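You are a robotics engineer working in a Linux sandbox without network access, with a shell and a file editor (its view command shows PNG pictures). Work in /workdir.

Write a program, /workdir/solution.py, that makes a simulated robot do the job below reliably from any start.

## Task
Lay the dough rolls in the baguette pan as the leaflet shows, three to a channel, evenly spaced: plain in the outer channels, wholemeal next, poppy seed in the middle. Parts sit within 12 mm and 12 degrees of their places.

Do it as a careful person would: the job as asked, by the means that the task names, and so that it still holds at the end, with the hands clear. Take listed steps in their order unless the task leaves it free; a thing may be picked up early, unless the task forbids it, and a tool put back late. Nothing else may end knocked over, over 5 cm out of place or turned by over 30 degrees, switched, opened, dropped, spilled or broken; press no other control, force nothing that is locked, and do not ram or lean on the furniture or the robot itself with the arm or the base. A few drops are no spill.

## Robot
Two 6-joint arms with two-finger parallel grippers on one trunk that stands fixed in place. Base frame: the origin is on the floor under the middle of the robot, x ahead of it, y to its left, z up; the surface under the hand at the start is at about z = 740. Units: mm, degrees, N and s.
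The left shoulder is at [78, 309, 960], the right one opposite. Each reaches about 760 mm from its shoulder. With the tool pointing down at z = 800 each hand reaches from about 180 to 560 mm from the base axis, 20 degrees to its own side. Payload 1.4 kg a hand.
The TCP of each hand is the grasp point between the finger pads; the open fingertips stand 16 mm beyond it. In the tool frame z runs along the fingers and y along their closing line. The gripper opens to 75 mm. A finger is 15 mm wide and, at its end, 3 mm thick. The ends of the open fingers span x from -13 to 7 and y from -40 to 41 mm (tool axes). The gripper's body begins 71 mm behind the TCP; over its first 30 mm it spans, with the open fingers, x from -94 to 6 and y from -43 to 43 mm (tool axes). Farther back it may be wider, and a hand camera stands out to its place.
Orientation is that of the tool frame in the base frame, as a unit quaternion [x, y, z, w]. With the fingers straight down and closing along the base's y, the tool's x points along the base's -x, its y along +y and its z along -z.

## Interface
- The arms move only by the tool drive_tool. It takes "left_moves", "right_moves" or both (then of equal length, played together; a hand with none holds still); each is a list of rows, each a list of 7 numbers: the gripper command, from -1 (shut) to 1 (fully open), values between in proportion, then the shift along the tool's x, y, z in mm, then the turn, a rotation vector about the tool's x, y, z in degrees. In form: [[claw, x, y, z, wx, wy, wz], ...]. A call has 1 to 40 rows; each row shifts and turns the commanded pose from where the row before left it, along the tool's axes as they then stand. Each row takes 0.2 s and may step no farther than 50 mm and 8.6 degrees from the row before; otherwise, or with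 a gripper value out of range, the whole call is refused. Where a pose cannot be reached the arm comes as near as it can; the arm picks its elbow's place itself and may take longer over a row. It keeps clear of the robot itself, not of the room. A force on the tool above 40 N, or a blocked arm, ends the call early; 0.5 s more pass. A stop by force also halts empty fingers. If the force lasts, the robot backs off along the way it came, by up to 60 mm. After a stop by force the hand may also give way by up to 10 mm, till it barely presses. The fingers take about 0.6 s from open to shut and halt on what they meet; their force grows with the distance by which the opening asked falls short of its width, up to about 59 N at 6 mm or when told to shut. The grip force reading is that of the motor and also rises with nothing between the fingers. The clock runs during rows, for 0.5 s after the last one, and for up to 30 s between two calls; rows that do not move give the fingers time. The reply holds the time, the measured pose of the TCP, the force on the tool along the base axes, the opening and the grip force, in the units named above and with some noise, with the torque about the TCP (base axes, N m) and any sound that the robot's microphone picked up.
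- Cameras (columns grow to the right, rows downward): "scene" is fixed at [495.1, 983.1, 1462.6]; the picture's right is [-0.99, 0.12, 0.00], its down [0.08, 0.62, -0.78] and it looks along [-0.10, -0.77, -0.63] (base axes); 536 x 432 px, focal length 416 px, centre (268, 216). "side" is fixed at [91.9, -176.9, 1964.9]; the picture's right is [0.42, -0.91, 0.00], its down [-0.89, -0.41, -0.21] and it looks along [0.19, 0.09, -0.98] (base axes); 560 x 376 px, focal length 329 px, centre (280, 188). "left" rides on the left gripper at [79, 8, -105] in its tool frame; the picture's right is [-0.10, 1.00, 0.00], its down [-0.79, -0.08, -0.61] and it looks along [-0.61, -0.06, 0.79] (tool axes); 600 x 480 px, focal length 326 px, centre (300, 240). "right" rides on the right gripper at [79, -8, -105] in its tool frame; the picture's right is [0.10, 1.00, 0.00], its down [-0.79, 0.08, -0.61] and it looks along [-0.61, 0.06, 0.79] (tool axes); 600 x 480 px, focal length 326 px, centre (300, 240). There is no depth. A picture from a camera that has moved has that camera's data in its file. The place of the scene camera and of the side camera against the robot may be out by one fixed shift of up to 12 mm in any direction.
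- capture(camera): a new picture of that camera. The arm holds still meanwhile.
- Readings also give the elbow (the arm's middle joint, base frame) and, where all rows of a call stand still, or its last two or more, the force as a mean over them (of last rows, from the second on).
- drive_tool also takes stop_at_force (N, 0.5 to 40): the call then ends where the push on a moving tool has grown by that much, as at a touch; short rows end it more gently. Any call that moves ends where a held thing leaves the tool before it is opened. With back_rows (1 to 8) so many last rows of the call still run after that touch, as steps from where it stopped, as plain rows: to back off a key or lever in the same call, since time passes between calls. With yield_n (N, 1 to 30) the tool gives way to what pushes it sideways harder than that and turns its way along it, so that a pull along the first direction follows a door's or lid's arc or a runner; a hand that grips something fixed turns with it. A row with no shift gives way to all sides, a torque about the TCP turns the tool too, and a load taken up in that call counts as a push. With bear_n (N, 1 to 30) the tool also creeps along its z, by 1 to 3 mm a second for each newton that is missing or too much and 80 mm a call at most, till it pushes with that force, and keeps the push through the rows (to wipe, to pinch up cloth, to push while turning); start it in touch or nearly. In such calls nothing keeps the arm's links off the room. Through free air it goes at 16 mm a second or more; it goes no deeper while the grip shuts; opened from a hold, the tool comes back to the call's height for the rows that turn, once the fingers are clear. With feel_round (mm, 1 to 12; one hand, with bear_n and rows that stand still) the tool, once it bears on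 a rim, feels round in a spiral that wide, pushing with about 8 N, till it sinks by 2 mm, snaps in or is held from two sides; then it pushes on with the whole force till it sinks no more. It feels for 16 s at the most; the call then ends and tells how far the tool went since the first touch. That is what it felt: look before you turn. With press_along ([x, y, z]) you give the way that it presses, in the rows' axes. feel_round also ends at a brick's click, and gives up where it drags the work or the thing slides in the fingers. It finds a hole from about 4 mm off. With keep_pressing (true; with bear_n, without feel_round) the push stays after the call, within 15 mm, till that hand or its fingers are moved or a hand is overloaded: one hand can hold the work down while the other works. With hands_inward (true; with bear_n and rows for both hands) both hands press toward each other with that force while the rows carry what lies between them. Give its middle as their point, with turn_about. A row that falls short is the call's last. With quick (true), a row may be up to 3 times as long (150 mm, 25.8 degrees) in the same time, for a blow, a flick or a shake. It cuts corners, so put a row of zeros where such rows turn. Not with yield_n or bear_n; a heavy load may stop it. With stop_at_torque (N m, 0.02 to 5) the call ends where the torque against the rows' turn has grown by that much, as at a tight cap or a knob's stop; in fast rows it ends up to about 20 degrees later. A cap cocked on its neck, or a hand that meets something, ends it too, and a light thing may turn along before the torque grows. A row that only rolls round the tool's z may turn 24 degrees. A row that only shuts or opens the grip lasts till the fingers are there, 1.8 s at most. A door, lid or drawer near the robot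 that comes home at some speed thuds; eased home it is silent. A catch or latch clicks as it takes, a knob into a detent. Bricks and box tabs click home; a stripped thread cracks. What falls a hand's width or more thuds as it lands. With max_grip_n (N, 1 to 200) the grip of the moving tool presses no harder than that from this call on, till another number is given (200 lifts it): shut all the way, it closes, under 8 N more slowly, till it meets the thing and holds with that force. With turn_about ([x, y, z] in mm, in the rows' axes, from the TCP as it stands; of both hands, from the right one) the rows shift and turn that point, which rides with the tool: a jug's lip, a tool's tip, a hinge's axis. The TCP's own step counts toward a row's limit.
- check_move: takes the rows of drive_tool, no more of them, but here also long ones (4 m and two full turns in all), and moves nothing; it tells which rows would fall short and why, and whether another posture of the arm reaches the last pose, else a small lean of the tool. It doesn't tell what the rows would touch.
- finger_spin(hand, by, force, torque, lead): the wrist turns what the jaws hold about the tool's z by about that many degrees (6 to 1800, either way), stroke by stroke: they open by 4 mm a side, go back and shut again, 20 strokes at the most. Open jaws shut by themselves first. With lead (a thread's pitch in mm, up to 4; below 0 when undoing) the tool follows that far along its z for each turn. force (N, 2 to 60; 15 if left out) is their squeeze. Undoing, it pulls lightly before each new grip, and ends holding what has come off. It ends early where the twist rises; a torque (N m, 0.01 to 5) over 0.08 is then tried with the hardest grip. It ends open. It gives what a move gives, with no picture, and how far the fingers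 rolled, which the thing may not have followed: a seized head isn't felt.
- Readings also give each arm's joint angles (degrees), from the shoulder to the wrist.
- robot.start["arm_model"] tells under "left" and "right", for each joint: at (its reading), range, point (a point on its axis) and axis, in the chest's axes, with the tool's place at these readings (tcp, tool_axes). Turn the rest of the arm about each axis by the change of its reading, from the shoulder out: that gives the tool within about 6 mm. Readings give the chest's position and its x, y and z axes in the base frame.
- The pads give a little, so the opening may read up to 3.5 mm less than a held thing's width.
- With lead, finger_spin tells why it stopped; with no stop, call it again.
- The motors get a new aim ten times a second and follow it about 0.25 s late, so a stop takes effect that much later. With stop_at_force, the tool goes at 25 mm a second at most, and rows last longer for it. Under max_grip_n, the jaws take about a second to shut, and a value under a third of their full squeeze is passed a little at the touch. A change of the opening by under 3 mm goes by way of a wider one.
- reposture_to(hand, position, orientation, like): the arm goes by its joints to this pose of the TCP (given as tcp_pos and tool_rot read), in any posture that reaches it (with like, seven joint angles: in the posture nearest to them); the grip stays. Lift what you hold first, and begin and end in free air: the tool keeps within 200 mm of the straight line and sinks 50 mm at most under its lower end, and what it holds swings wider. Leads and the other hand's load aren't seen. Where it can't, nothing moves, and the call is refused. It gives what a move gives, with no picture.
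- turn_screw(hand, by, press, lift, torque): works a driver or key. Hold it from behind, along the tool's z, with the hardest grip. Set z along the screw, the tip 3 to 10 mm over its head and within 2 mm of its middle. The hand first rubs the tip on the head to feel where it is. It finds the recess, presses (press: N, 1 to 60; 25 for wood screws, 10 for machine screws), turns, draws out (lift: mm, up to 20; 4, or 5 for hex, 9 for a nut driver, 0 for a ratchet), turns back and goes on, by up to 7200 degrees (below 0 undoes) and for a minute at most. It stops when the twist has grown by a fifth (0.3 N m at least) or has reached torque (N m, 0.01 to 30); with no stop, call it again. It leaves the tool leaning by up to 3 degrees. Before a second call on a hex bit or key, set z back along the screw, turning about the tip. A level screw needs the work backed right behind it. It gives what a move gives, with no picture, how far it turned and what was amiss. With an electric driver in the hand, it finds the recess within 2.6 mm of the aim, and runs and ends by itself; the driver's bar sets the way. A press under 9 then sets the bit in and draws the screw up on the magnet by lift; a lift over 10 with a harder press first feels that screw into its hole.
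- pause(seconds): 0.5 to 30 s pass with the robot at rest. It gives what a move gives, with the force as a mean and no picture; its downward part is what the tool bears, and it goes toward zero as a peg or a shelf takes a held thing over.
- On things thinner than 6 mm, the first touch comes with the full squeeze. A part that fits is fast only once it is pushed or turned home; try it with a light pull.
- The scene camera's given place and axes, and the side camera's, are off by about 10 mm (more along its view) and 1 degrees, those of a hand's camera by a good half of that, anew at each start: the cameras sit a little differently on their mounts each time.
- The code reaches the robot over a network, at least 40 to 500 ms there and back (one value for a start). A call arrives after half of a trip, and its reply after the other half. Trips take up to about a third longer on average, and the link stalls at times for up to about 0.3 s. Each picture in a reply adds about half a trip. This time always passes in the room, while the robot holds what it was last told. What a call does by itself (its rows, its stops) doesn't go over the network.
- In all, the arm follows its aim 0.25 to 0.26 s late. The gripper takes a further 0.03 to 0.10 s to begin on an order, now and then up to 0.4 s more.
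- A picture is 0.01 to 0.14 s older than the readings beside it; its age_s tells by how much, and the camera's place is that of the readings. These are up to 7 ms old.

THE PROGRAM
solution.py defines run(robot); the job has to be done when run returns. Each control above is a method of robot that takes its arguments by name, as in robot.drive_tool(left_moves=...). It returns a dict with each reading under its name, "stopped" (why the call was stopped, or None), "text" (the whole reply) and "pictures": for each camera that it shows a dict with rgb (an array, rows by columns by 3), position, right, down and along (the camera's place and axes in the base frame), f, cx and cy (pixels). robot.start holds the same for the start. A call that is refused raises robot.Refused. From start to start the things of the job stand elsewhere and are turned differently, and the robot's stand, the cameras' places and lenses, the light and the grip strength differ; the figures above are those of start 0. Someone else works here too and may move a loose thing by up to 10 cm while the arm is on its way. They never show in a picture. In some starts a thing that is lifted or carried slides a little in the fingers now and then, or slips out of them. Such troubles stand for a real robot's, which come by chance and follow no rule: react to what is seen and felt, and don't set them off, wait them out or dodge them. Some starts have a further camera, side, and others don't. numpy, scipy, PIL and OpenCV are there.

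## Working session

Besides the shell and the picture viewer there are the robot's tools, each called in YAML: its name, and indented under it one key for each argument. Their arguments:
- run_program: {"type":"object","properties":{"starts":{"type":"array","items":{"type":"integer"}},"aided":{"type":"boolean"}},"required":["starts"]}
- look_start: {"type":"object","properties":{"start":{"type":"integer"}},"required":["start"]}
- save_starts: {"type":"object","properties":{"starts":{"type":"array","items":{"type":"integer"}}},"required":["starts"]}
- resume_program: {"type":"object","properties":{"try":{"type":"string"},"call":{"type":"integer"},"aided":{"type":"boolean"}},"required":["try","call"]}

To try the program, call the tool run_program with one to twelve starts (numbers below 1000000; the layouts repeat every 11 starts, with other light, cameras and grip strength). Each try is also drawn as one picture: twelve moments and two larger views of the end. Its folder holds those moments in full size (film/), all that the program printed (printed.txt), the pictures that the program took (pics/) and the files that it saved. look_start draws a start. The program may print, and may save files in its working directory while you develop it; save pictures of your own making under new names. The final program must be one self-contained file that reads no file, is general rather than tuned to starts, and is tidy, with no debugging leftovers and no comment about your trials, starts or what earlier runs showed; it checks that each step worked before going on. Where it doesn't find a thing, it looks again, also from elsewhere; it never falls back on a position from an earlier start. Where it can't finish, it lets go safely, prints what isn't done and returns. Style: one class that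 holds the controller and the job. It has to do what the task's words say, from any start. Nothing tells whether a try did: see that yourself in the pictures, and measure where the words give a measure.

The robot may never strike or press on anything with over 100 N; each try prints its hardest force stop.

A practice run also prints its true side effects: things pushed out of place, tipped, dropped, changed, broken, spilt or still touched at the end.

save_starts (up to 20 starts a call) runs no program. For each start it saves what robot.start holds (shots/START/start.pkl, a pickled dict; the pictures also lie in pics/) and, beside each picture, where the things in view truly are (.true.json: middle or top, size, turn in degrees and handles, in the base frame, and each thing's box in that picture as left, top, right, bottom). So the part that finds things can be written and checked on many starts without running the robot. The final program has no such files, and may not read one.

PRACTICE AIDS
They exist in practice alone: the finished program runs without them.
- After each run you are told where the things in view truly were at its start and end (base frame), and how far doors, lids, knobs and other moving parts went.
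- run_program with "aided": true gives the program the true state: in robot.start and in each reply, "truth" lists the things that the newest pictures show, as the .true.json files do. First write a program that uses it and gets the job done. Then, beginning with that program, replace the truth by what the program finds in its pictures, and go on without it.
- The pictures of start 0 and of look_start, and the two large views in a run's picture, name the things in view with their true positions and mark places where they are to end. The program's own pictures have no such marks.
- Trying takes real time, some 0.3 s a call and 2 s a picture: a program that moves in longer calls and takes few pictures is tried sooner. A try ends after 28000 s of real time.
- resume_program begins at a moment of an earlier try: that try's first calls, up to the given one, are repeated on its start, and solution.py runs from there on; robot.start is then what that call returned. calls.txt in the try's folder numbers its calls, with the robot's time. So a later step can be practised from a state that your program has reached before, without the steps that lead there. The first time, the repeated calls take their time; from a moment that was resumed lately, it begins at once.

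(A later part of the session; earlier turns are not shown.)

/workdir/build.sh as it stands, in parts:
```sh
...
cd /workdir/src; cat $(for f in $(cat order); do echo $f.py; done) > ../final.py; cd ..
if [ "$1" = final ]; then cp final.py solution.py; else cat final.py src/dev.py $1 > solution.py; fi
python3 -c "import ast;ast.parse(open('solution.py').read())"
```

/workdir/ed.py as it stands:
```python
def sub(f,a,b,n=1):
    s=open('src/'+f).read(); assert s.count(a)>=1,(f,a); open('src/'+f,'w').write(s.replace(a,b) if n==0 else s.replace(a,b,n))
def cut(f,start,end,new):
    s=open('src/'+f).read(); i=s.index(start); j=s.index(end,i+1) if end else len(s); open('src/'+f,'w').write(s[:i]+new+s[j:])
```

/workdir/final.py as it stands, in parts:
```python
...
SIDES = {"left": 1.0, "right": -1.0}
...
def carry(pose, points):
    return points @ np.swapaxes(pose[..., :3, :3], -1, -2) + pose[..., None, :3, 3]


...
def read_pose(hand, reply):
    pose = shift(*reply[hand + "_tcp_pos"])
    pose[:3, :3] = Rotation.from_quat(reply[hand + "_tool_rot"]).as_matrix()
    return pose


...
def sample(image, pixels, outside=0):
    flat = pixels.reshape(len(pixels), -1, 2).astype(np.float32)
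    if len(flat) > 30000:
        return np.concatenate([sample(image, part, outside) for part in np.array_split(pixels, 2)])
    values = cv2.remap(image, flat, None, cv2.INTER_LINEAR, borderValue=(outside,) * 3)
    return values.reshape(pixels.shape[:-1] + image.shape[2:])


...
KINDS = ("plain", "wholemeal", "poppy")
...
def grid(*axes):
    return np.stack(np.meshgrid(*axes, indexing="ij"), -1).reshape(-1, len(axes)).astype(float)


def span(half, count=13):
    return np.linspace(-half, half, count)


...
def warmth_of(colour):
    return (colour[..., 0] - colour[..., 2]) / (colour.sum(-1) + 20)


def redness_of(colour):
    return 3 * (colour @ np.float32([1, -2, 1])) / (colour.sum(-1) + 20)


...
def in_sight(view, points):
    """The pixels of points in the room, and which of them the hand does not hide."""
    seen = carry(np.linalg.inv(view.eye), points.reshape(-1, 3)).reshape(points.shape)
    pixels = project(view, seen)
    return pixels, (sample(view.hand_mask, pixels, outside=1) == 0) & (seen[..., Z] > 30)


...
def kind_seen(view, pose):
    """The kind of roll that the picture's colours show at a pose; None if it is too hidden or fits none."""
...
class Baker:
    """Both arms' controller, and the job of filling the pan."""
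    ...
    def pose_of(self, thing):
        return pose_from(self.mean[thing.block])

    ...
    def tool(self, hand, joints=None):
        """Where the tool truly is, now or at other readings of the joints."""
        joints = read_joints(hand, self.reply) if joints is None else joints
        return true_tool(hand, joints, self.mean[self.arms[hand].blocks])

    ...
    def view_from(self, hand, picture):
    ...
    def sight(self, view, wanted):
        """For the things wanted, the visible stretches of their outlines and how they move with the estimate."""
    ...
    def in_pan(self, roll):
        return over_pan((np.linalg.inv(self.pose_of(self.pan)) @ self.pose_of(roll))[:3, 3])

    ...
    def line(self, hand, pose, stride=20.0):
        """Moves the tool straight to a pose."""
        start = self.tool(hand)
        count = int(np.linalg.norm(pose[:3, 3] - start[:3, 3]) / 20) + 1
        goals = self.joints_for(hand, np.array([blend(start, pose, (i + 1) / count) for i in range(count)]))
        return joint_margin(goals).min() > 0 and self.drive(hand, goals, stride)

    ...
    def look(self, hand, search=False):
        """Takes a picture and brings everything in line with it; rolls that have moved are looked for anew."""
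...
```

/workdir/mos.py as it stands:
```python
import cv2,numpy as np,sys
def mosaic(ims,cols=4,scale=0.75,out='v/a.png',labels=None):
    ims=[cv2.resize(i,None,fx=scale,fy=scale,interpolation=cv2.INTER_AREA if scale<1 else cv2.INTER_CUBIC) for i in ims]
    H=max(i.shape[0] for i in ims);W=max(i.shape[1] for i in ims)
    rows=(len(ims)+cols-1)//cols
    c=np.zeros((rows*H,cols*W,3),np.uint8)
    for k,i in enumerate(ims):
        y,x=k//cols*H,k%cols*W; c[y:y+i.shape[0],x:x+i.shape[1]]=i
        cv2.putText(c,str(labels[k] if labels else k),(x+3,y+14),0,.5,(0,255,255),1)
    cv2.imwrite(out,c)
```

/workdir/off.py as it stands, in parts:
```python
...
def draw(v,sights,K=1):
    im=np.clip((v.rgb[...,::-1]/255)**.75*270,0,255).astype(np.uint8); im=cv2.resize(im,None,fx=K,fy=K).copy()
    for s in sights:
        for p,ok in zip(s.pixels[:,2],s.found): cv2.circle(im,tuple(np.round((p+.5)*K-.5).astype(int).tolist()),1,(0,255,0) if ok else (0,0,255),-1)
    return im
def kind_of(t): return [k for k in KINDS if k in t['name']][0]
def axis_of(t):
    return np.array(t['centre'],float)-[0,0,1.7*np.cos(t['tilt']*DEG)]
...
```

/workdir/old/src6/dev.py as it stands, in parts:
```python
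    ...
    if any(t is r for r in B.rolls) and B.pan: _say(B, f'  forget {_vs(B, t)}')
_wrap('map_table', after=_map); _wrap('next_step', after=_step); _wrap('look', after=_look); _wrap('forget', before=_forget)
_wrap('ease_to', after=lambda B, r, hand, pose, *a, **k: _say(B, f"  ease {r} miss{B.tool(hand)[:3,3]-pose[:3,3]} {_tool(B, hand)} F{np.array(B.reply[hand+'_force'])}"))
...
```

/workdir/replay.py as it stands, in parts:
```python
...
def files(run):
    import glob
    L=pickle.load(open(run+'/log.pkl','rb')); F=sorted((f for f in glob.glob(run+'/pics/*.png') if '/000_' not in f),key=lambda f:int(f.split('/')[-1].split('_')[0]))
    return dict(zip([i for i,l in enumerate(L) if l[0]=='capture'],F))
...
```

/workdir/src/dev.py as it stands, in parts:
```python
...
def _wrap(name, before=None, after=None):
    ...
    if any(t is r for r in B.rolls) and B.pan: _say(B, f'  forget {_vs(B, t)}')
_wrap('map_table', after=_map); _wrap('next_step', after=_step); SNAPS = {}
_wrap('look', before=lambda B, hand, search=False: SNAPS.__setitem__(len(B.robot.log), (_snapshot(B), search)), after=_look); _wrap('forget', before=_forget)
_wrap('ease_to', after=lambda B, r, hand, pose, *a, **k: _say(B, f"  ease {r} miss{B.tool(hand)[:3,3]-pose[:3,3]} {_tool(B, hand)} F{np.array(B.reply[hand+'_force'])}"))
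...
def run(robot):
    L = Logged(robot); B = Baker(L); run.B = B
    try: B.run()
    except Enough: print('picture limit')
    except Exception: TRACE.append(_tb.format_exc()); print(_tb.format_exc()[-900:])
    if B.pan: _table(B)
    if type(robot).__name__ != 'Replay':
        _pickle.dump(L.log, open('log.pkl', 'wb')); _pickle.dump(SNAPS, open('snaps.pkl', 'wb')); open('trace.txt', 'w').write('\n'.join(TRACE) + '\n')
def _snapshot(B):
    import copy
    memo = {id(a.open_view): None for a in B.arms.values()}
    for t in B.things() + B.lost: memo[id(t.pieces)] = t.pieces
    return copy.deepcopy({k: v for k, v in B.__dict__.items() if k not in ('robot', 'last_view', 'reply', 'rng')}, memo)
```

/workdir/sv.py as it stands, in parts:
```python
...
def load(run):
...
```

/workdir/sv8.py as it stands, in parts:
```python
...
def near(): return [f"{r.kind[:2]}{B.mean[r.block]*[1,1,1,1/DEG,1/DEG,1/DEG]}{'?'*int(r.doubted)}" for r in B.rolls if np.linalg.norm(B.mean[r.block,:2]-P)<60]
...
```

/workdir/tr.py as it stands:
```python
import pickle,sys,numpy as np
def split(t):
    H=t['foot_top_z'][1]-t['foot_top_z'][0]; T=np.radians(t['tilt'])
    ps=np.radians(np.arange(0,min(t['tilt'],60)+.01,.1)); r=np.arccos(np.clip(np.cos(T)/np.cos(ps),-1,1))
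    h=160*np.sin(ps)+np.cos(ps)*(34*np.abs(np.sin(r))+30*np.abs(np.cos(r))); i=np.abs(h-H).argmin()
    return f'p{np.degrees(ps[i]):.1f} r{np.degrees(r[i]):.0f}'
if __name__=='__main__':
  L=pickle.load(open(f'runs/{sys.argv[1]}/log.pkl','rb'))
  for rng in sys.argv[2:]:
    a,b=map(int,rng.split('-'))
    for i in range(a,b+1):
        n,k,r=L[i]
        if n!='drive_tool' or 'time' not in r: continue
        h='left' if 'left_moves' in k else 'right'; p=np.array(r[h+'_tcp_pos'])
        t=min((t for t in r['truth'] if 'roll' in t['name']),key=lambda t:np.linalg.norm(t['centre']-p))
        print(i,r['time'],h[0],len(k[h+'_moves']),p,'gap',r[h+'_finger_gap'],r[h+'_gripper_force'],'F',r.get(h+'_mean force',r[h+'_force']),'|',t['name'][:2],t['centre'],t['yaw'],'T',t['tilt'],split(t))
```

```bash
cd /workdir; python3 - <<'E'
from ed import *
s=open('src/dev.py').read(); s=s[:s.index('def _snapshot')]; open('src/dev.py','w').write(s)
sub('dev.py',"SNAPS = {}\n_wrap('look', before=lambda B, hand, search=False: SNAPS.__setitem__(len(B.robot.log), (_snapshot(B), search)), after=_look)","_wrap('look', after=_look)")
sub('dev.py',"_pickle.dump(SNAPS, open('snaps.pkl', 'wb')); open('trace.txt', 'w')","open('trace.txt', 'w')")
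E
cat > lk.py <<'E'
"""restores the state before a look and repeats the look with the present code"""
exec(open('off.py').read())
from replay import files
import copy
class Looks:
    def __init__(s,run):
        s.run=run; run='runs/'+run; s.L=pickle.load(open(run+'/log.pkl','rb')); s.S=pickle.load(open(run+'/snaps.pkl','rb')); s.F=files(run)
        s.base=Baker(SimpleNamespace(start=s.L[0][2]))
    def restore(s,c):
        st,search=copy.deepcopy(s.S[c]); B=copy.copy(s.base); B.__dict__.update(st); B.rng=np.random.default_rng(0)
        for h in SIDES: B.arms[h].open_view=s.base.arms[h].open_view
        for r in B.rolls+B.lost:
            for k,v in dict(restings=0).items(): r.__dict__.setdefault(k,v)
        h=s.L[c][1]['camera']; B.reply=[l[2] for l in s.L[:c] if 'left_tcp_pos' in l[2]][-1]
        B.snap=lambda hand:B.view_from(h,dict(s.L[c][2]['pictures'][h],rgb=cv2.imread(s.F[c])[...,::-1].copy()))
        B.robot=SimpleNamespace(pause=lambda **k:B.reply)
        return B,h,search
    def truth(s,c,B,roll):
        pose=B.pose_of(roll)
        for h,a in B.arms.items():
            if a.held is roll: pose=B.tool(h)@pose
        T=[t for t in s.L[c][2]['truth'] if 'roll' in t['name']]
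        if not T: return None,np.full(3,999.)
        t=min(T,key=lambda t:np.linalg.norm(axis_of(t)-pose[:3,3])); return t,pose[:3,3]-axis_of(t)
def crop(v,sight,size=260,K=1):
    x,y=(sight.pixels[:,2].mean(0)*K).astype(int); return np.pad(draw(v,[sight],K),((size//2,)*2,(size//2,)*2,(0,0)))[y:y+size,x:x+size]
E
cat > k1.py <<'E'
exec(open('lk.py').read())
R=Looks(sys.argv[1]); out=[]
Baker.review=lambda *a:None; Baker.discover=lambda *a:None; Baker.judge_tilts=lambda *a:None
for c in R.S:
    B,h,search=R.restore(c); v=B.look(h)
    for s in v.sights:
        if s.thing.kind in KINDS and s.thing is not B.arms[h].held and len(s.found)>=18 and s.range<450:
            t,e=R.truth(c,B,s.thing)
            if np.linalg.norm(e)>8: continue
            pixels,visible=in_sight(v,carry(B.pose_of(s.thing),grid(span(52,53),span(6,7),[0])).reshape(53,7,3)); rings=sample(v.rgb,pixels)[visible.all(1)]
            if len(rings)<15: continue
            light,colour=rings.mean(-1),np.median(rings,axis=(0,1))
            out.append(dict(c=c,kind=kind_of(t),pan=bool(B.in_pan(s.thing)),found=s.found.mean(),share=s.share,range=s.range,colour=colour,speckle=np.median(np.abs(light[3:]-light[:-3]))/(light.mean()+10),seen=kind_seen(v,B.pose_of(s.thing)),n=len(rings),im=crop(v,s),grey=v.grey))
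pickle.dump(out,open(f'k1_{sys.argv[1]}.pkl','wb'))
E
(python3 k1.py 023_start3 & python3 k1.py 023_start1; wait); cat > k2.py <<'E'
exec(open('off.py').read())
for run in sys.argv[1:]:
    O=pickle.load(open(f'k1_{run}.pkl','rb'))
    for kind in KINDS:
        for pan in (0,1):
            o=[x for x in O if x['kind']==kind and x['pan']==pan]; P=lambda a:np.percentile(a,[0,5,50,95,100])
            print(run,kind[:2],pan,len(o),'found',P([100*x['found'] for x in o]),'brown',P([100*(warmth_of(x['colour'])+.7*redness_of(x['colour'])) for x in o]),'speck',P([100*x['speckle'] for x in o]),'wrong',sum(x['seen']!=kind for x in o))
E
python3 k2.py 023_start3 023_start1
```

```text
023_start3 pl 0 59 found [ 88.9  97.2 100.  100.  100. ] brown [-2.2 -1.3  0.4  2.1  3. ] speck [0.6 0.6 1.2 2.8 3.7] wrong 0
023_start3 pl 1 40 found [ 44.8  68.9  89.6 100.  100. ] brown [-11.3  -8.9   0.3   2.2   2.8] speck [0.5 0.6 1.1 1.5 1.7] wrong 0
023_start3 wh 0 90 found [  0.   29.3  96.9 100.  100. ] brown [-3.2  5.2 17.3 21.7 25.8] speck [0.1 0.8 1.5 3.  4.6] wrong 8
023_start3 wh 1 42 found [ 54.8  66.9  89.9 100.  100. ] brown [ 4.1 13.1 18.4 21.7 22.5] speck [0.9 1.  1.4 1.8 2. ] wrong 2
023_start3 po 0 39 found [  0.   18.5 100.  100.  100. ] brown [-9.5 -4.2  0.6 26.9 28.7] speck [ 3.6  4.4 23.9 32.3 42.3] wrong 3
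023_start3 po 1 27 found [ 23.8  40.2  71.9  90.8 100. ] brown [-9.4 -2.2 -0.1  3.   3.4] speck [18.1 19.3 25.5 32.4 35.7] wrong 0
023_start1 pl 0 63 found [ 52.2  56.6 100.  100.  100. ] brown [-3.4 -2.9  0.4  5.3  6.6] speck [0.7 0.8 1.5 3.1 6.8] wrong 0
023_start1 pl 1 33 found [ 19.4  57.2  78.   97.5 100. ] brown [-5.8 -3.5  0.6  2.1  2.3] speck [0.4 0.5 0.9 1.7 2. ] wrong 0
023_start1 wh 0 93 found [ 11.1  50.2  97.9 100.  100. ] brown [ 9.9 11.  17.6 21.  21.7] speck [0.7 1.1 1.8 3.4 4.4] wrong 0
023_start1 wh 1 37 found [ 16.7  62.8  95.3 100.  100. ] brown [10.  12.3 18.  20.8 22.1] speck [0.9 1.  1.4 1.9 2.1] wrong 0
023_start1 po 0 38 found [ 70.8  82.8 100.  100.  100. ] brown [-3.7 -2.1 -0.8  1.4  4.6] speck [ 7.5 14.2 21.9 30.6 31.2] wrong 1
023_start1 po 1 23 found [36.8 41.4 74.2 95.7 98.4] brown [-5.4 -4.2 -0.4  2.1  2.2] speck [12.8 17.5 22.8 27.9 29. ] wrong 0
```

```bash
cd /workdir; python3 - <<'E'
exec(open('off.py').read())
O=pickle.load(open('k1_023_start3.pkl','rb')); O1=pickle.load(open('k1_023_start1.pkl','rb'))
a=[x for x in O if x['kind']=='wholemeal' and x['seen']!='wholemeal' and x['found']>.5][:5]
b=sorted([x for x in O+O1 if x['kind']=='poppy' and x['pan'] and x['share']>.75 and x['range']<330],key=lambda x:x['found'])[:5]
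c=sorted([x for x in O+O1 if x['kind']!='poppy' and x['pan'] and x['share']>.75 and x['range']<330],key=lambda x:x['found'])[:5]
S=a+b+c
for x in a: print(x['c'],x['colour'],x['grey'])
mosaic([x['im'] for x in S],cols=5,scale=1,labels=[f"{x['c']} {x['kind'][:2]} {x['found']:.2f}" for x in S])
E
```

```text
96 [94.6 85.1 69.7] 78.78968
96 [86.9 75.5 56.1] 78.78968
174 [103.9  89.6  67.9] 81.66335
174 [104.8  93.3  76.5] 81.66335
471 [150.4 130.9  95.6] 87.228905
```

View /workdir/v/a.png

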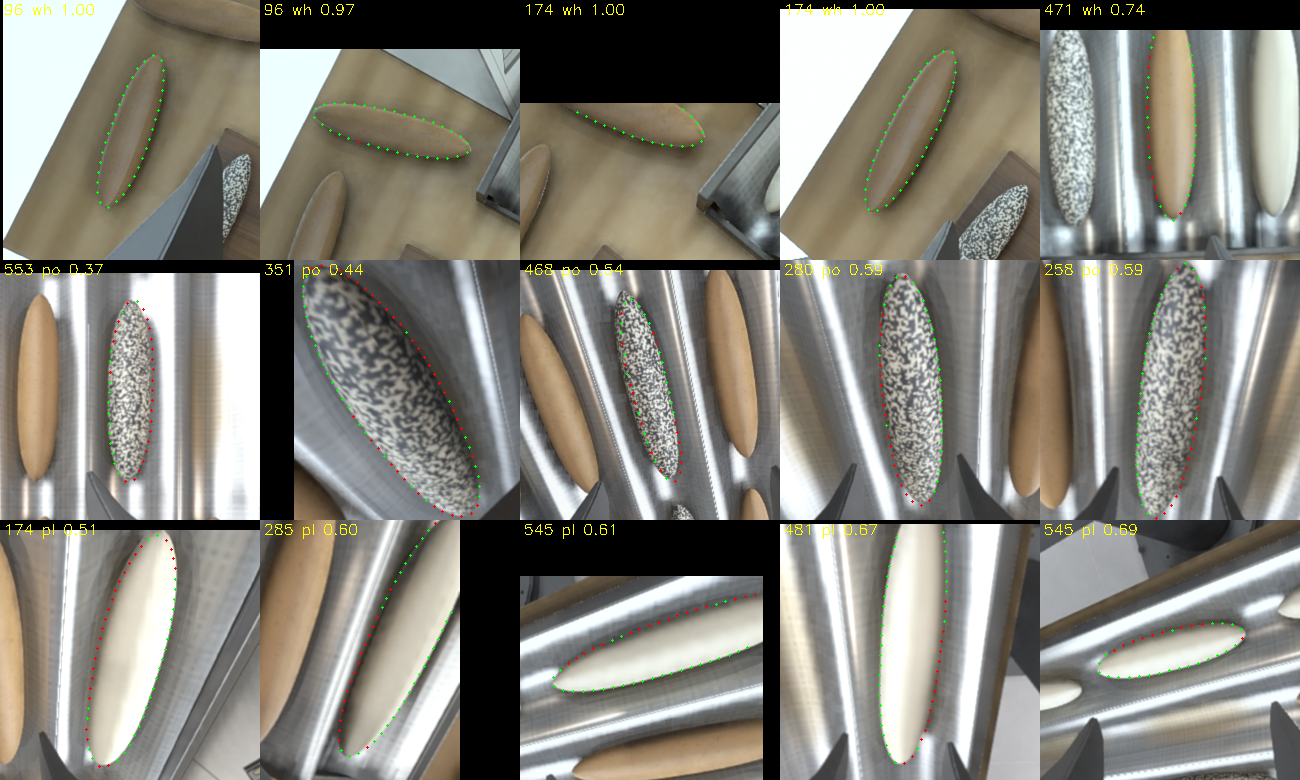

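```bash
cd /workdir; python3 - <<'E'
exec(open('off.py').read())
O=pickle.load(open('k1_023_start3.pkl','rb'))+pickle.load(open('k1_023_start1.pkl','rb'))
O=[x for x in O if x['found']>.5 and x['kind']!='poppy']
im=np.full((400,1000,3),255,np.uint8)
for x in O:
    w,r,l=warmth_of(x['colour']),redness_of(x['colour']),np.log(x['colour'].mean()/x['grey']); col=(0,0,220) if x['kind']=='wholemeal' else (200,100,0)
    cv2.circle(im,(int(100+w*1500),int(130-r*1200)),2,col,-1); cv2.circle(im,(int(600+w*1500),int(330-l*200)),2,col,-1)
for w in (0,.05,.1,.15,.2):
    for o in (100,600): cv2.line(im,(int(o+w*1500),0),(int(o+w*1500),400),(200,200,200))
cv2.line(im,(0,130),(500,130),(200,200,200)); cv2.line(im,(500,330),(1000,330),(200,200,200))
cv2.imwrite('v/a.png',im)
for k in ('plain','wholemeal'): print(k,np.percentile([100*warmth_of(x['colour']) for x in O if x['kind']==k],[0,1,5,50,95,99,100]))
import pickle
c=pickle.load(open('col.pkl','rb')); print(type(c),len(c),c[0] if isinstance(c,list) else list(c)[:5])
E
```

```text
plain [-3.  -1.   1.5  4.5  6.4  8.2  9.8]
wholemeal [ 6.3  8.3 10.1 17.9 20.3 21.7 22.6]
<class 'list'> 610 (1, np.float32(179.7921), np.float32(140.90112), np.float32(99.81842), np.float32(68.60106), np.float32(81.7419))
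```

View /workdir/v/a.png

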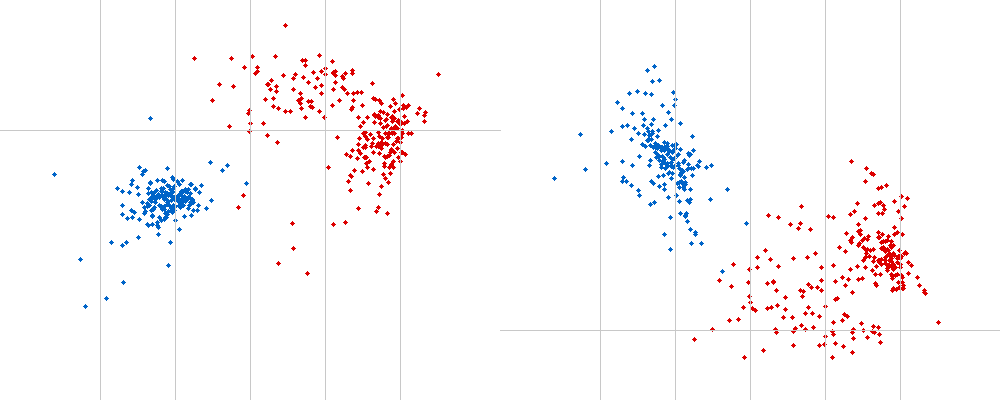

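```bash
cd /workdir; grep -l col.pkl *.py; grep -h -B6 -A2 "col.pkl" t_c*.py | head -30; python3 - <<'E'
exec(open('off.py').read())
O=pickle.load(open('k1_023_start3.pkl','rb'))+pickle.load(open('k1_023_start1.pkl','rb'))
O=[x for x in O if x['found']>.5 and x['kind']!='poppy']
F=np.array([[warmth_of(x['colour']),redness_of(x['colour']),np.log(x['colour'].mean()/x['grey'])] for x in O]); y=np.array([x['kind']=='wholemeal' for x in O])
C=np.array(pickle.load(open('col.pkl','rb')),float); print(np.unique(C[:,0],return_counts=True),np.percentile(C[:,4:],[0,50,100],axis=0))
for w in ([1,.7,0],[1,.35,-.07],[1,.3,-.1],[1,.5,-.1],[1,.2,-.05],[1,.4,-.13]):
    s=F@w; print(w,'plain',np.percentile(100*s[~y],[50,95,99,100]),'whole',np.percentile(100*s[y],[0,1,5,50]))
E
```

```text
sv.py
(array([0., 1., 2.]), array([252, 240, 118])) [[ 33.4  55.1]
 [ 53.8  81.5]
 [105.9 129.7]]
[1, 0.7, 0] plain [0.4 2.9 5.8 6.6] whole [ 4.1  5.6 10.7 17.7]
[1, 0.35, -0.07] plain [-3.6  0.2  2.7  4.9] whole [ 4.1  7.   8.8 15.3]
[1, 0.3, -0.1] plain [-5.9 -1.   1.2  4.2] whole [ 3.   6.6  8.  14.3]
[1, 0.5, -0.1] plain [-7.1 -2.   0.3  3.5] whole [ 0.7  5.6  8.2 14.4]
[1, 0.2, -0.05] plain [-1.   2.1  4.5  6.2] whole [ 6.9  7.7  9.3 16. ]
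[1, 0.4, -0.13] plain [-9.  -3.  -0.6  3. ] whole [ 0.2  4.7  6.7 13.4]
```

```bash
cd /workdir; grep -n "col.pkl\|COL" sv.py | cut -c1-260; python3 - <<'E'
exec(open('off.py').read())
C=np.array(pickle.load(open('col.pkl','rb')),float); C=C[C[:,0]<2]; y=C[:,0]==1
for g in (4,5):
  F=np.c_[warmth_of(C[:,1:4]),redness_of(C[:,1:4]),np.log(C[:,1:4].mean(1)/C[:,g])]
  for w in ([1,.7,0],[1,.35,-.07],[1,.2,-.05],[1,.3,-.05]):
    s=F@w; print(g,w,'plain',np.percentile(100*s[~y],[50,95,99,100]),'whole',np.percentile(100*s[y],[0,1,5,50]))
E
```

```text
43:    pickle.dump(C,open('col.pkl','wb'))
4 [1, 0.7, 0] plain [1.2 4.2 5.2 5.7] whole [ 9.3 12.6 15.6 19.9]
4 [1, 0.35, -0.07] plain [-4.4  0.2  2.7  3.1] whole [ 3.2  4.7 10.8 15.2]
4 [1, 0.2, -0.05] plain [-1.3  2.6  4.3  5.3] whole [ 4.5  6.9 12.  16.3]
4 [1, 0.3, -0.05] plain [-1.9  2.   3.8  4.6] whole [ 4.9  6.8 12.4 16.4]
5 [1, 0.7, 0] plain [1.2 4.2 5.2 5.7] whole [ 9.3 12.6 15.6 19.9]
5 [1, 0.35, -0.07] plain [-1.5  2.9  4.2  5.4] whole [ 9.8 10.7 13.  18.5]
5 [1, 0.2, -0.05] plain [0.7 4.6 5.9 6.9] whole [ 9.3 11.  13.9 18.7]
5 [1, 0.3, -0.05] plain [0.1 4.1 5.2 6.3] whole [ 9.7 10.9 14.  18.8]
```

```bash
cd /workdir; sed -n '/ c215 .*PLAN/,/ c237 /p' runs/023_start3/trace.txt | cut -c1-175; python3 tr.py 023_start3 220-237 | cut -c1-175
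```

```text
 466.2 c215 p73 PLAN right wh[ 195. -385.  765.] y86 p-0 t0(1.00) |err[ 0.4  0.7 -0.2] y0 T1 -> 5 try0 cost18.2 s13 lean-20 pitch-7 depth6.2 gap46 (1s)
 470.4 c217 p74   look r n15 [fi75 pl100 wh96* po100 bo58] wh[ 195. -385.  765.] y86 p-0 t0(1.00) |err[ 0.3  0.6 -0.2] y0 T1
 472.8 c219 p75   look r n15 [fi72 pl93 wh100* po94 bo86] wh[ 195. -385.  765.] y86 p-0 t0(1.00) |err[ 0.3  0.6 -0.2] y0 T1
   STOP call 223 None right hand out of reach, approached as far as the arm can: row 1 (row 1: the arm would meet the robot's body; short by 4.0 mm and 1.0 degrees)
 479.4 c224 p75   ease True miss[0.4 3.3 2.6] [ 199.1 -368.9  777.1] lean-20 pitch-7 F[0.1 0.8 4. ]
 481.5 c225 p75   gap 0 -> 31.6
 481.5 c225 p75   pick True gap 31.6
 483.6 c227 p76   look r n15 [fi77 wh100* pl98 po100 bo58] wh[ 222. -380.  835.] y86 p-0 t-0(1.00) |err[ 0.7  1.2 -0.1] y0 T3
 491.7 c230 p77   look r n15 [fi84 wh95* pl80 wh12 pa100] wh[417.  38. 794.] y-89 p0 t-1(1.00) |err[-0.2  0.4 -0.9] y-0 T3
 498.2 c234 p77   ease True miss[-2.8  1.4 -0.2] [429.5  29.8 775.2] lean-20 pitch-7 F[-2.9 -3.4  0.2]
 500.0 c235 p77   gap 40 -> 40.3
 502.1 c237 p78   look r n15 [fi95 wh92* pl95 wh94 wh0 pa86] wh[435.  48. 759.] y-88 p-1 t-0(0.98) |err[-1.   0.9 -0.3] y0 T20
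220 474.8 r 4 [ 195.1 -370.1  783.6] gap 46.0 0.0 F [0.75, 1.33, 1.68] | wh [195.0, -386.0, 767.0] -94.0 T 1 p0.0 r1
221 476.3 r 4 [ 193.1 -371.5  778. ] gap 46.1 0.1 F [1.69, 2.02, 6.06] | wh [195.0, -386.0, 767.0] -94.0 T 1 p0.0 r1
222 477.6 r 3 [ 193.1 -371.5  778. ] gap 46.1 0.1 F [2.76, 1.72, 7.16] | wh [195.0, -386.0, 767.0] -94.0 T 1 p0.0 r1
223 478.5 r 3 [ 193.  -371.5  777.9] gap 46.1 0.0 F [3.5, 2.2, 8.2] | wh [195.0, -386.0, 767.0] -94.0 T 1 p0.0 r1
225 481.5 r 2 [ 193.1 -371.2  778.2] gap 31.6 13.7 F [0.35, 0.37, 0.25] | wh [193.0, -386.0, 767.0] -93.0 T 2 p0.3 r2
226 483.6 r 7 [ 222.8 -364.9  848.1] gap 31.6 14.0 F [-0.7, -1.24, -2.81] | wh [221.0, -381.0, 837.0] -94.0 T 3 p0.1 r3
228 490.0 r 26 [407.6  19.3 844.1] gap 31.6 13.4 F [-3.15, -3.48, -0.5] | wh [409.0, 35.0, 831.0] 90.0 T 3 p0.5 r3
229 491.7 r 5 [416.8  20.9 809.4] gap 31.6 13.4 F [-3.13, -3.34, -0.14] | wh [417.0, 38.0, 797.0] 91.0 T 3 p0.1 r3
231 494.2 r 6 [430.6  29.7 786.6] gap 31.6 13.6 F [-4.22, -3.97, -0.31] | wh [431.0, 46.0, 774.0] 90.0 T 3 p0.1 r3
232 495.6 r 4 [431.7  29.8 779.1] gap 31.5 13.7 F [-3.98, -4.0, 0.6] | wh [432.0, 46.0, 766.0] 90.0 T 3 p0.1 r3
233 496.9 r 3 [432.   30.  778.9] gap 31.5 13.7 F [-3.38, -2.92, 0.63] | wh [432.0, 47.0, 766.0] 90.0 T 3 p0.1 r3
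234 498.2 r 3 [432.1  30.2 778.4] gap 31.5 13.8 F [-3.3, -2.68, 0.86] | wh [433.0, 47.0, 766.0] 90.0 T 3 p0.0 r3
235 500.0 r 2 [435.1  30.9 780.3] gap 40.3 0.1 F [0.16, 0.52, 0.14] | wh [436.0, 47.0, 761.0] 92.0 T 19 p1.3 r19
236 502.1 r 7 [409.2  18.9 850.6] gap 40.3 0.0 F [3.75, 3.46, -0.29] | wh [436.0, 47.0, 761.0] 92.0 T 20 p1.1 r20
```

```bash
cd /workdir; cat > rel.py <<'E'
exec(open('off.py').read())
from tr import split
rows=[]
for run in sorted(sum((glob.glob(f'runs/{a}*') for a in sys.argv[1:]),[])):
    if not os.path.exists(run+'/trace.txt'): continue
    L=[l for l in pickle.load(open(run+'/log.pkl','rb')) if l[0]=='drive_tool' and 'truth' in l[2]]
    for (n0,k0,a),(n,k,b),(_,_,c) in zip(L,L[1:],L[2:]):
        h='left' if 'left_moves' in k else 'right'
        if a[h+'_gripper_force']>5 and 16<a[h+'_finger_gap']<37 and b[h+'_finger_gap']>a[h+'_finger_gap']+5:
            p=np.array(a[h+'_tcp_pos']); near=lambda r:min((t for t in r['truth'] if 'roll' in t['name']),key=lambda t:np.linalg.norm(t['centre']-p))
            pan=[t for t in a['truth'] if 'pan' in t['name']]
            if not pan: continue
            t0,t1=near(a),near(c); d=np.array(t0['centre'])-pan[0]['centre']
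            if abs(d[1])>290 or abs(d[0])>200: continue
            T=read_pose(h,a); rows.append((run[5:],np.degrees(np.arcsin(T[0,2])),np.degrees(np.arcsin(T[1,2])),t0['centre'][2]-761,(d[0]+39)%78-39,t0['tilt'],t1['tilt'],(t1['centre'][0]-pan[0]['centre'][0]+39)%78-39,t1['centre'][1]-t0['centre'][1]))
print(len(rows),'tilt after: pct',np.percentile([r[6] for r in rows],[25,50,75,90,95]))
for r in sorted(rows,key=lambda r:-r[6]):
    if r[6]>=11 : print(r[0],'lean %.0f pitch %.0f drop %.0f across %.0f T %d -> T %d across %.0f dy %.0f'%r[1:])
A=np.array([r[1:] for r in rows]); A=A[A[:,4]<12]
for name,x,edges in (('lean',np.abs(A[:,0]),(0,6,12,18,24,60)),('drop',A[:,2],(-5,2,3,4,6,20)),('across',np.abs(A[:,3]),(0,1,2,3,4,20))):
    print(name,[(lo,int(((x>=lo)&(x<hi)).sum()),round(float(A[(x>=lo)&(x<hi),5].mean()),1)) for lo,hi in zip(edges,edges[1:]) if ((x>=lo)&(x<hi)).any()])
E
python3 rel.py 018 019 020 021 023
```

```text
97 tilt after: pct [ 5.   7.   9.  12.  14.2]
021_start1 lean 6 pitch -3 drop 28 across 0 T 16 -> T 57 across -21 dy 0
023_start3 lean 20 pitch 6 drop 5 across -4 T 3 -> T 20 across -1 dy 0
021_start1 lean 0 pitch -2 drop 3 across 1 T 9 -> T 17 across 0 dy 0
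023_start1 lean 3 pitch -2 drop 7 across 2 T 6 -> T 16 across 1 dy 0
019_start3 lean 7 pitch 0 drop 6 across -2 T 4 -> T 15 across 0 dy 0
018_start5 lean 3 pitch 17 drop 4 across 1 T 4 -> T 14 across 1 dy -1
021_start1 lean 9 pitch 12 drop 6 across 2 T 5 -> T 13 across 0 dy -1
023_start3 lean -17 pitch 1 drop 5 across 2 T 5 -> T 13 across -1 dy -1
018_start0 lean -8 pitch 24 drop 4 across -2 T 2 -> T 12 across 1 dy 0
018_start5 lean 0 pitch -9 drop 4 across 0 T 6 -> T 12 across 1 dy 0
023_start1 lean -2 pitch 6 drop 4 across -1 T 3 -> T 12 across -2 dy 0
023_start3 lean 2 pitch -3 drop 4 across 1 T 3 -> T 12 across -1 dy 0
019_start6 lean 1 pitch 1 drop 5 across 0 T 2 -> T 11 across 1 dy 0
021_start1 lean 24 pitch 21 drop 6 across -2 T 2 -> T 11 across -2 dy 0
lean [(0, 75, 7.0), (6, 8, 8.2), (12, 4, 7.8), (18, 8, 7.5), (24, 1, 2.0)]
drop [(-5, 3, 4.3), (2, 8, 5.0), (3, 17, 6.4), (4, 45, 7.6), (6, 23, 8.0)]
across [(0, 42, 6.5), (1, 34, 6.9), (2, 16, 8.6), (3, 2, 4.5), (4, 2, 15.0)]
```

```bash
cd /workdir && cat build.sh && wc -l src/*.py && cat src/geo.py src/vis.py src/shapes.py
```

```text
#!/bin/bash
cd /workdir/src; cat $(for f in $(cat order); do echo $f.py; done) > ../final.py; cd ..
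if [ "$1" = final ]; then cp final.py solution.py; else cat final.py src/dev.py $1 > solution.py; fi
python3 -c "import ast;ast.parse(open('solution.py').read())"
  149 src/c1.py
  327 src/c2.py
  116 src/c3.py
   85 src/c4.py
  185 src/c5.py
  228 src/c6.py
   97 src/dev.py
   85 src/edge.py
  197 src/find.py
  126 src/geo.py
   11 src/log.py
  105 src/plan.py
   91 src/shapes.py
   76 src/vis.py
 1878 total
from contextlib import suppress
from itertools import product
from types import SimpleNamespace

import cv2
import numpy as np
from scipy.optimize import linear_sum_assignment
from scipy.spatial.transform import Rotation

X, Y, Z, YAW, PITCH, TILT = range(6)
DEG = np.pi / 180

# The arms. Joints: swing, shoulder, elbow, wrist pitch, wrist yaw, tool roll.
SIDES = {"left": 1.0, "right": -1.0}
SHOULDER = np.array([60.0, 300.0, 960.0])
SHOULDER_OUT, UPPER_ARM, FOREARM, WRIST, TOOL = 20.0, 264.0, (-60.0, 0.0, 245.0), 74.0, (44.0, 0.0, 166.3)
JOINT_LOW = np.array([-140, -80, 20, -84, -80, -110]) * DEG
JOINT_HIGH = np.array([140, 112, 170, 84, 80, 110]) * DEG
JOINT_PLAY = np.array([0.25, 0.3, 1.0, 0.8, 0.6, 0.87]) * DEG
LOADED_PLAY = np.array([0, 1.7, 0, 0.25, 0, 0]) * DEG


def shift(x=0.0, y=0.0, z=0.0):
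    """Pure translations as 4 x 4 poses; like all the geometry here it broadcasts over arrays."""
    x, y, z = np.broadcast_arrays(x, y, z)
    pose = np.zeros(x.shape + (4, 4)) + np.eye(4)
    pose[..., X, 3], pose[..., Y, 3], pose[..., Z, 3] = x, y, z
    return pose


def spin(axis, angle):
    """Pure rotations about a coordinate axis."""
    pose = np.zeros(np.shape(angle) + (4, 4)) + np.eye(4)
    i, j = (axis + 1) % 3, (axis + 2) % 3
    pose[..., i, i] = pose[..., j, j] = np.cos(angle)
    pose[..., j, i], pose[..., i, j] = np.sin(angle), -np.sin(angle)
    return pose


def pose_from(values):
    """The pose for [x, y, z, yaw, pitch, roll]."""
    x, y, z, yaw, pitch, roll = np.moveaxis(np.asarray(values, float), -1, 0)
    return shift(x, y, z) @ spin(Z, yaw) @ spin(Y, pitch) @ spin(X, roll)


def values_of(pose):
    return np.r_[pose[:3, 3], Rotation.from_matrix(pose[:3, :3]).as_euler("ZYX")]


def carry(pose, points):
    return points @ np.swapaxes(pose[..., :3, :3], -1, -2) + pose[..., None, :3, 3]


def step_between(start, end):
    """Shift and rotation vector (degrees) from one pose to another, in the axes of the first."""
    step = np.linalg.inv(start) @ end
    return np.r_[step[:3, 3], Rotation.from_matrix(step[:3, :3]).as_rotvec(degrees=True)]


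def blend(start, end, share):
    step = step_between(start, end) * share
    pose = shift(*step[:3])
    pose[:3, :3] = Rotation.from_rotvec(step[3:], degrees=True).as_matrix()
    return start @ pose


def pointing_down(yaw=0.0, lean=0.0, pitch=0.0):
    """The tool turned by yaw from straight down, then leant about its x and pitched about its y."""
    return spin(Z, yaw) @ spin(Y, np.pi) @ spin(X, lean) @ spin(Y, pitch)


def forward(hand, joints):
    q = np.moveaxis(joints, -1, 0)
    return (shift(*SHOULDER * [1, SIDES[hand], 1]) @ spin(Z, q[0]) @ shift(SHOULDER_OUT) @ spin(Y, q[1])
            @ shift(z=UPPER_ARM) @ spin(Y, q[2]) @ shift(*FOREARM) @ spin(Y, q[3]) @ shift(z=WRIST)
            @ spin(X, q[4]) @ spin(Z, q[5]) @ shift(*TOOL))


def inverse(hand, pose):
    """The joints for tool poses, NaN where the arm is too short."""
    x, y, z = np.moveaxis((pose @ shift(*-np.array(TOOL)))[..., :3, 3] - SHOULDER * [1, SIDES[hand], 1], -1, 0)
    swing = np.arctan2(y, x)
    m = spin(Z, -swing) @ pose
    pitch = np.arctan2(m[..., 0, 2], m[..., 2, 2]) % (2 * np.pi)
    out, up = np.hypot(x, y) - SHOULDER_OUT - WRIST * np.sin(pitch), z - WRIST * np.cos(pitch)
    fore = np.linalg.norm(FOREARM)
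    cosine = (out ** 2 + up ** 2 - UPPER_ARM ** 2 - fore ** 2) / (2 * UPPER_ARM * fore)
    bend = np.arccos(np.where(np.abs(cosine) < 1, cosine, np.nan))
    shoulder = np.arctan2(out, up) - np.arctan2(fore * np.sin(bend), UPPER_ARM + fore * cosine)
    elbow = bend - np.arctan2(FOREARM[X], FOREARM[Z])
    return np.stack([swing, shoulder, elbow, pitch - shoulder - elbow, -np.arcsin(np.clip(m[..., 1, 2], -1, 1)),
                     np.arctan2(m[..., 1, 0], m[..., 1, 1])], -1)


def joint_margin(joints):
    """How far the joints are from their nearest limit; negative where they are beyond it or NaN."""
    return np.nan_to_num(np.minimum(joints - JOINT_LOW, JOINT_HIGH - joints).min(-1), nan=-1.0)


def read_joints(hand, reply):
    angles, mirror = reply[hand + "_joint angles"], -SIDES[hand]
    return np.array([mirror * angles[0], angles[1], angles[3], angles[4], mirror * (angles[5] - 90),
                     mirror * angles[6]]) * DEG


def read_pose(hand, reply):
    pose = shift(*reply[hand + "_tcp_pos"])
    pose[:3, :3] = Rotation.from_quat(reply[hand + "_tool_rot"]).as_matrix()
    return pose


def rows_along(hand, path, claw, stride=45.0):
    """Rows for drive_tool that follow a list of joint sets, straight in joint space."""
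    rows = []
    for start, end in zip(path, path[1:]):
        count = 1
        while True:
            poses = forward(hand, np.linspace(start, end, count + 1))
            steps = np.array([step_between(a, b) for a, b in zip(poses, poses[1:])])
            excess = max(np.linalg.norm(steps[:, :3], axis=1).max() / stride,
                         np.linalg.norm(steps[:, 3:], axis=1).max() / 8.4)
            if excess <= 1:
                break
            count = max(count + 1, int(count * excess))
        rows += [[claw, *step] for step in steps.tolist()]
    return rows


def view_of(picture):
    """A picture made ready for measuring, with the camera's pose as the robot gives it."""
    eye = shift(*picture["position"])
    eye[:3, :3] = Rotation.from_matrix(np.array([picture[k] for k in ("right", "down", "along")]).T).as_matrix()
    return SimpleNamespace(rgb=cv2.GaussianBlur(picture["rgb"].astype(np.float32), (0, 0), 0.6), eye=eye,
                           focal=picture["f"], middle=np.array([picture["cx"], picture["cy"]]) - 0.5)


def project(view, points):
    """Pixels of points that are given in the camera's frame."""
    return points[..., :2] / np.maximum(points[..., 2:], 1.0) * view.focal + view.middle


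def sample(image, pixels, outside=0):
    flat = pixels.reshape(len(pixels), -1, 2).astype(np.float32)
    if len(flat) > 30000:
        return np.concatenate([sample(image, part, outside) for part in np.array_split(pixels, 2)])
    values = cv2.remap(image, flat, None, cv2.INTER_LINEAR, borderValue=(outside,) * 3)
    return values.reshape(pixels.shape[:-1] + image.shape[2:])


def hull_of(view, pose, piece):
    """The corners of a convex piece's outline, in its own frame, with their depths and pixels."""
    seen = carry(pose, piece)
    ahead = seen[:, Z] > 25
    if ahead.sum() < 3:
        return None
    pixels = project(view, seen[ahead])
    order = cv2.convexHull(pixels.astype(np.float32), returnPoints=False).ravel()
    return piece[ahead][order], seen[ahead][order, Z], pixels[order]


def paint(mask, pixels, rim=0):
    corners = np.round(pixels * 4).astype(np.int32)
    cv2.fillConvexPoly(mask, corners, 1, shift=2)
    if rim:
        cv2.polylines(mask, [corners], True, 1, 2 * rim, shift=2)


def stretches(hull, pitch=2.0, count=5):
    """Cuts an outline into short stretches of `count` pixels each.

    Returns each stretch's middle on the thing, and the pixels and outward normals along it."""
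    corners, depths, pixels = (np.concatenate([a, a[:1]]) for a in hull)
    along = np.r_[0, np.cumsum(np.linalg.norm(np.diff(pixels, axis=0), axis=1))]
    total = max(int(along[-1] / pitch / count), 3) * count
    at = (np.arange(total) + 0.5) * along[-1] / total
    table = np.c_[pixels, corners / depths[:, None], 1 / depths]
    table = np.stack([np.interp(at, along, column) for column in table.T], -1)
    tangents = np.roll(table[:, :2], -1, 0) - np.roll(table[:, :2], 1, 0)
    normals = tangents[:, ::-1] * [1, -1] / (np.linalg.norm(tangents, axis=1, keepdims=True) + 1e-9)
    points = (table[:, 2:5] / table[:, 5:])[count // 2::count]
    return points, table[:, :2].reshape(-1, count, 2), normals.reshape(-1, count, 2)


def cover(view, pose, pieces, hidden, rim=3):
    """Adds a thing to the mask of what is hidden; returns its pieces' outlines."""
    hulls = [hull for hull in (hull_of(view, pose, piece) for piece in pieces) if hull is not None]
    for hull in hulls:
        paint(hidden, hull[2], rim)
    return hulls


def outline(view, pose, pieces, hidden, pitch=2.0):
    """The stretches of a thing's outline, and which are in sight; the thing is then added to the mask."""
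    hulls = cover(view, pose, pieces, hidden, rim=0)
    if not hulls:
        return np.zeros((0, 3)), np.zeros((0, 5, 2)), np.zeros((0, 5, 2)), np.zeros(0, bool)
    points, pixels, normals = (np.concatenate(parts) for parts in zip(*(stretches(hull, pitch) for hull in hulls)))
    free = sample(hidden, np.round(pixels + 2 * normals), outside=1).max(1) == 0
    free &= np.all((pixels > 3) & (pixels < np.array(hidden.shape[::-1]) - 4), axis=(1, 2))
    for hull in hulls:
        paint(hidden, hull[2], rim=3)
    return points, pixels, normals, free


# ---- The things, each in its own frame. A roll's x is its axis; the pan's x runs across its channels.

TABLE = 740.0
KINDS = ("plain", "wholemeal", "poppy")
RECIPE = ("plain", "wholemeal", "poppy", "wholemeal", "plain")
PLACES_ALONG = (190.0, -190.0, 0.0)
ROLL_HALF, ROLL_WIDE, ROLL_HIGH, ROLL_FLAT = 80.0, 17.95, 16.7, 13.3
PAN_HALF, PAN_BAR, PAN_RAIL, PAN_FLOOR, CHANNEL, CHANNEL_RADIUS = (205.0, 301.0), 9.0, 32.0, 6.0, 78.0, 43.0
BOARD_HALF, BOARD_TOP, BOARD_BESIDE_PAN = (237.5, 94.0), 12.0, (55.0, 440.0)
LEAFLET_FOOT, LEAFLET_HALF, LEAFLET_SLOPE, LEAFLET_TOP = 220.0, 235.0, 1.5, 320.0
PLATFORM = np.array([[-120.0, -430.0, 782.0], [153.0, 430.0, 893.0]])
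GUARD_MARGIN = 14.0

# A finger, section by section: z in the tool frame, the two ends of its width along x, its thickness.
FINGER = np.array([[16, 3.5, -6.5, 1.2], [12, 7, -9, 2.2], [-2, 7, -21, 5], [-20, 6.5, -36, 10.2],
                   [-52, 6, -80, 24], [-71, 2, -94, 26]])
FINGERTIP = FINGER[0, 0]


def grid(*axes):
    return np.stack(np.meshgrid(*axes, indexing="ij"), -1).reshape(-1, len(axes)).astype(float)


def span(half, count=13):
    return np.linspace(-half, half, count)


def girth(along):
    """A roll's thickness at a place along its axis, as a share of that at its middle."""
    return (1 - np.minimum(np.abs(along) / ROLL_HALF, 1) ** 2.6) ** 0.555


def roll_skin(along):
    """Rings of points round a roll: ellipses with a flat underside."""
    around, size = np.arange(48) * np.pi / 24, girth(along)[:, None]
    return np.stack(np.broadcast_arrays(along[:, None], ROLL_WIDE * size * np.cos(around),
                                        np.maximum(ROLL_HIGH * size * np.sin(around), -ROLL_FLAT)), -1)


def pan_height(across):
    off_middle = (across + CHANNEL / 2) % CHANNEL - CHANNEL / 2
    sheet = PAN_FLOOR + CHANNEL_RADIUS - np.sqrt(CHANNEL_RADIUS ** 2 - off_middle ** 2)
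    return np.where(np.abs(across) > 2.5 * CHANNEL, PAN_RAIL, sheet)


def flank_at(height):
    """How far from a channel's middle its flank reaches this height."""
    across = np.arange(CHANNEL / 2)
    return np.interp(height, pan_height(across), across)


def over_pan(points):
    return np.all(np.abs(points[..., :2]) < PAN_HALF, axis=-1)


def behind_pan(points, eye):
    """Which points the pan hides from an eye, all in the pan's frame."""
    rays = points[:, None] + (eye - points)[:, None] * np.geomspace(0.02, 0.95, 90)[:, None]
    return (over_pan(rays) & (rays[..., Z] < pan_height(rays[..., X]) + 1.5)).any(1)


def pieces_of(kind):
    """Convex pieces, as clouds of points, that make up a thing's outline."""
    if kind in KINDS:
        return [roll_skin(ROLL_HALF * np.cos(np.linspace(0, np.pi, 41))).reshape(-1, 3)]
    if kind == "board":
        return [grid(span(BOARD_HALF[X]), span(BOARD_HALF[Y]), [0, BOARD_TOP])]
    width, length = PAN_HALF
    pieces = [grid(span(width), span(length), [0, PAN_BAR])]
    pieces += [grid([side * 2.5 * CHANNEL, side * width], span(length), [0, PAN_RAIL]) for side in (1, -1)]
    for ridge in np.arange(-1.5, 2) * CHANNEL:
        for flanks in ([-9, -1, 1, 9], [-23, -9, 9, 23]):
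            corners = grid(ridge + np.array(flanks), span(length - 6))
            pieces.append(np.c_[corners, pan_height(corners[:, X])])
    return pieces


def finger_pieces(gap):
    pieces = []
    for side in (1, -1):
        rings = [np.array([[front, gap / 2, z], [front, gap / 2 + thick, z], [back, gap / 2, z],
                           [back, gap / 2 + min(thick, 2 + thick / 2), z]]) * [1, side, 1]
                 for z, front, back, thick in FINGER]
        pieces += [np.r_[a, b] for a, b in zip(rings, rings[1:])]
    return pieces


def gripper_body(gap):
    return grid(np.linspace(-94, 6, 6), span(max(46, gap / 2 + 27), 7), [-101, -57])
```

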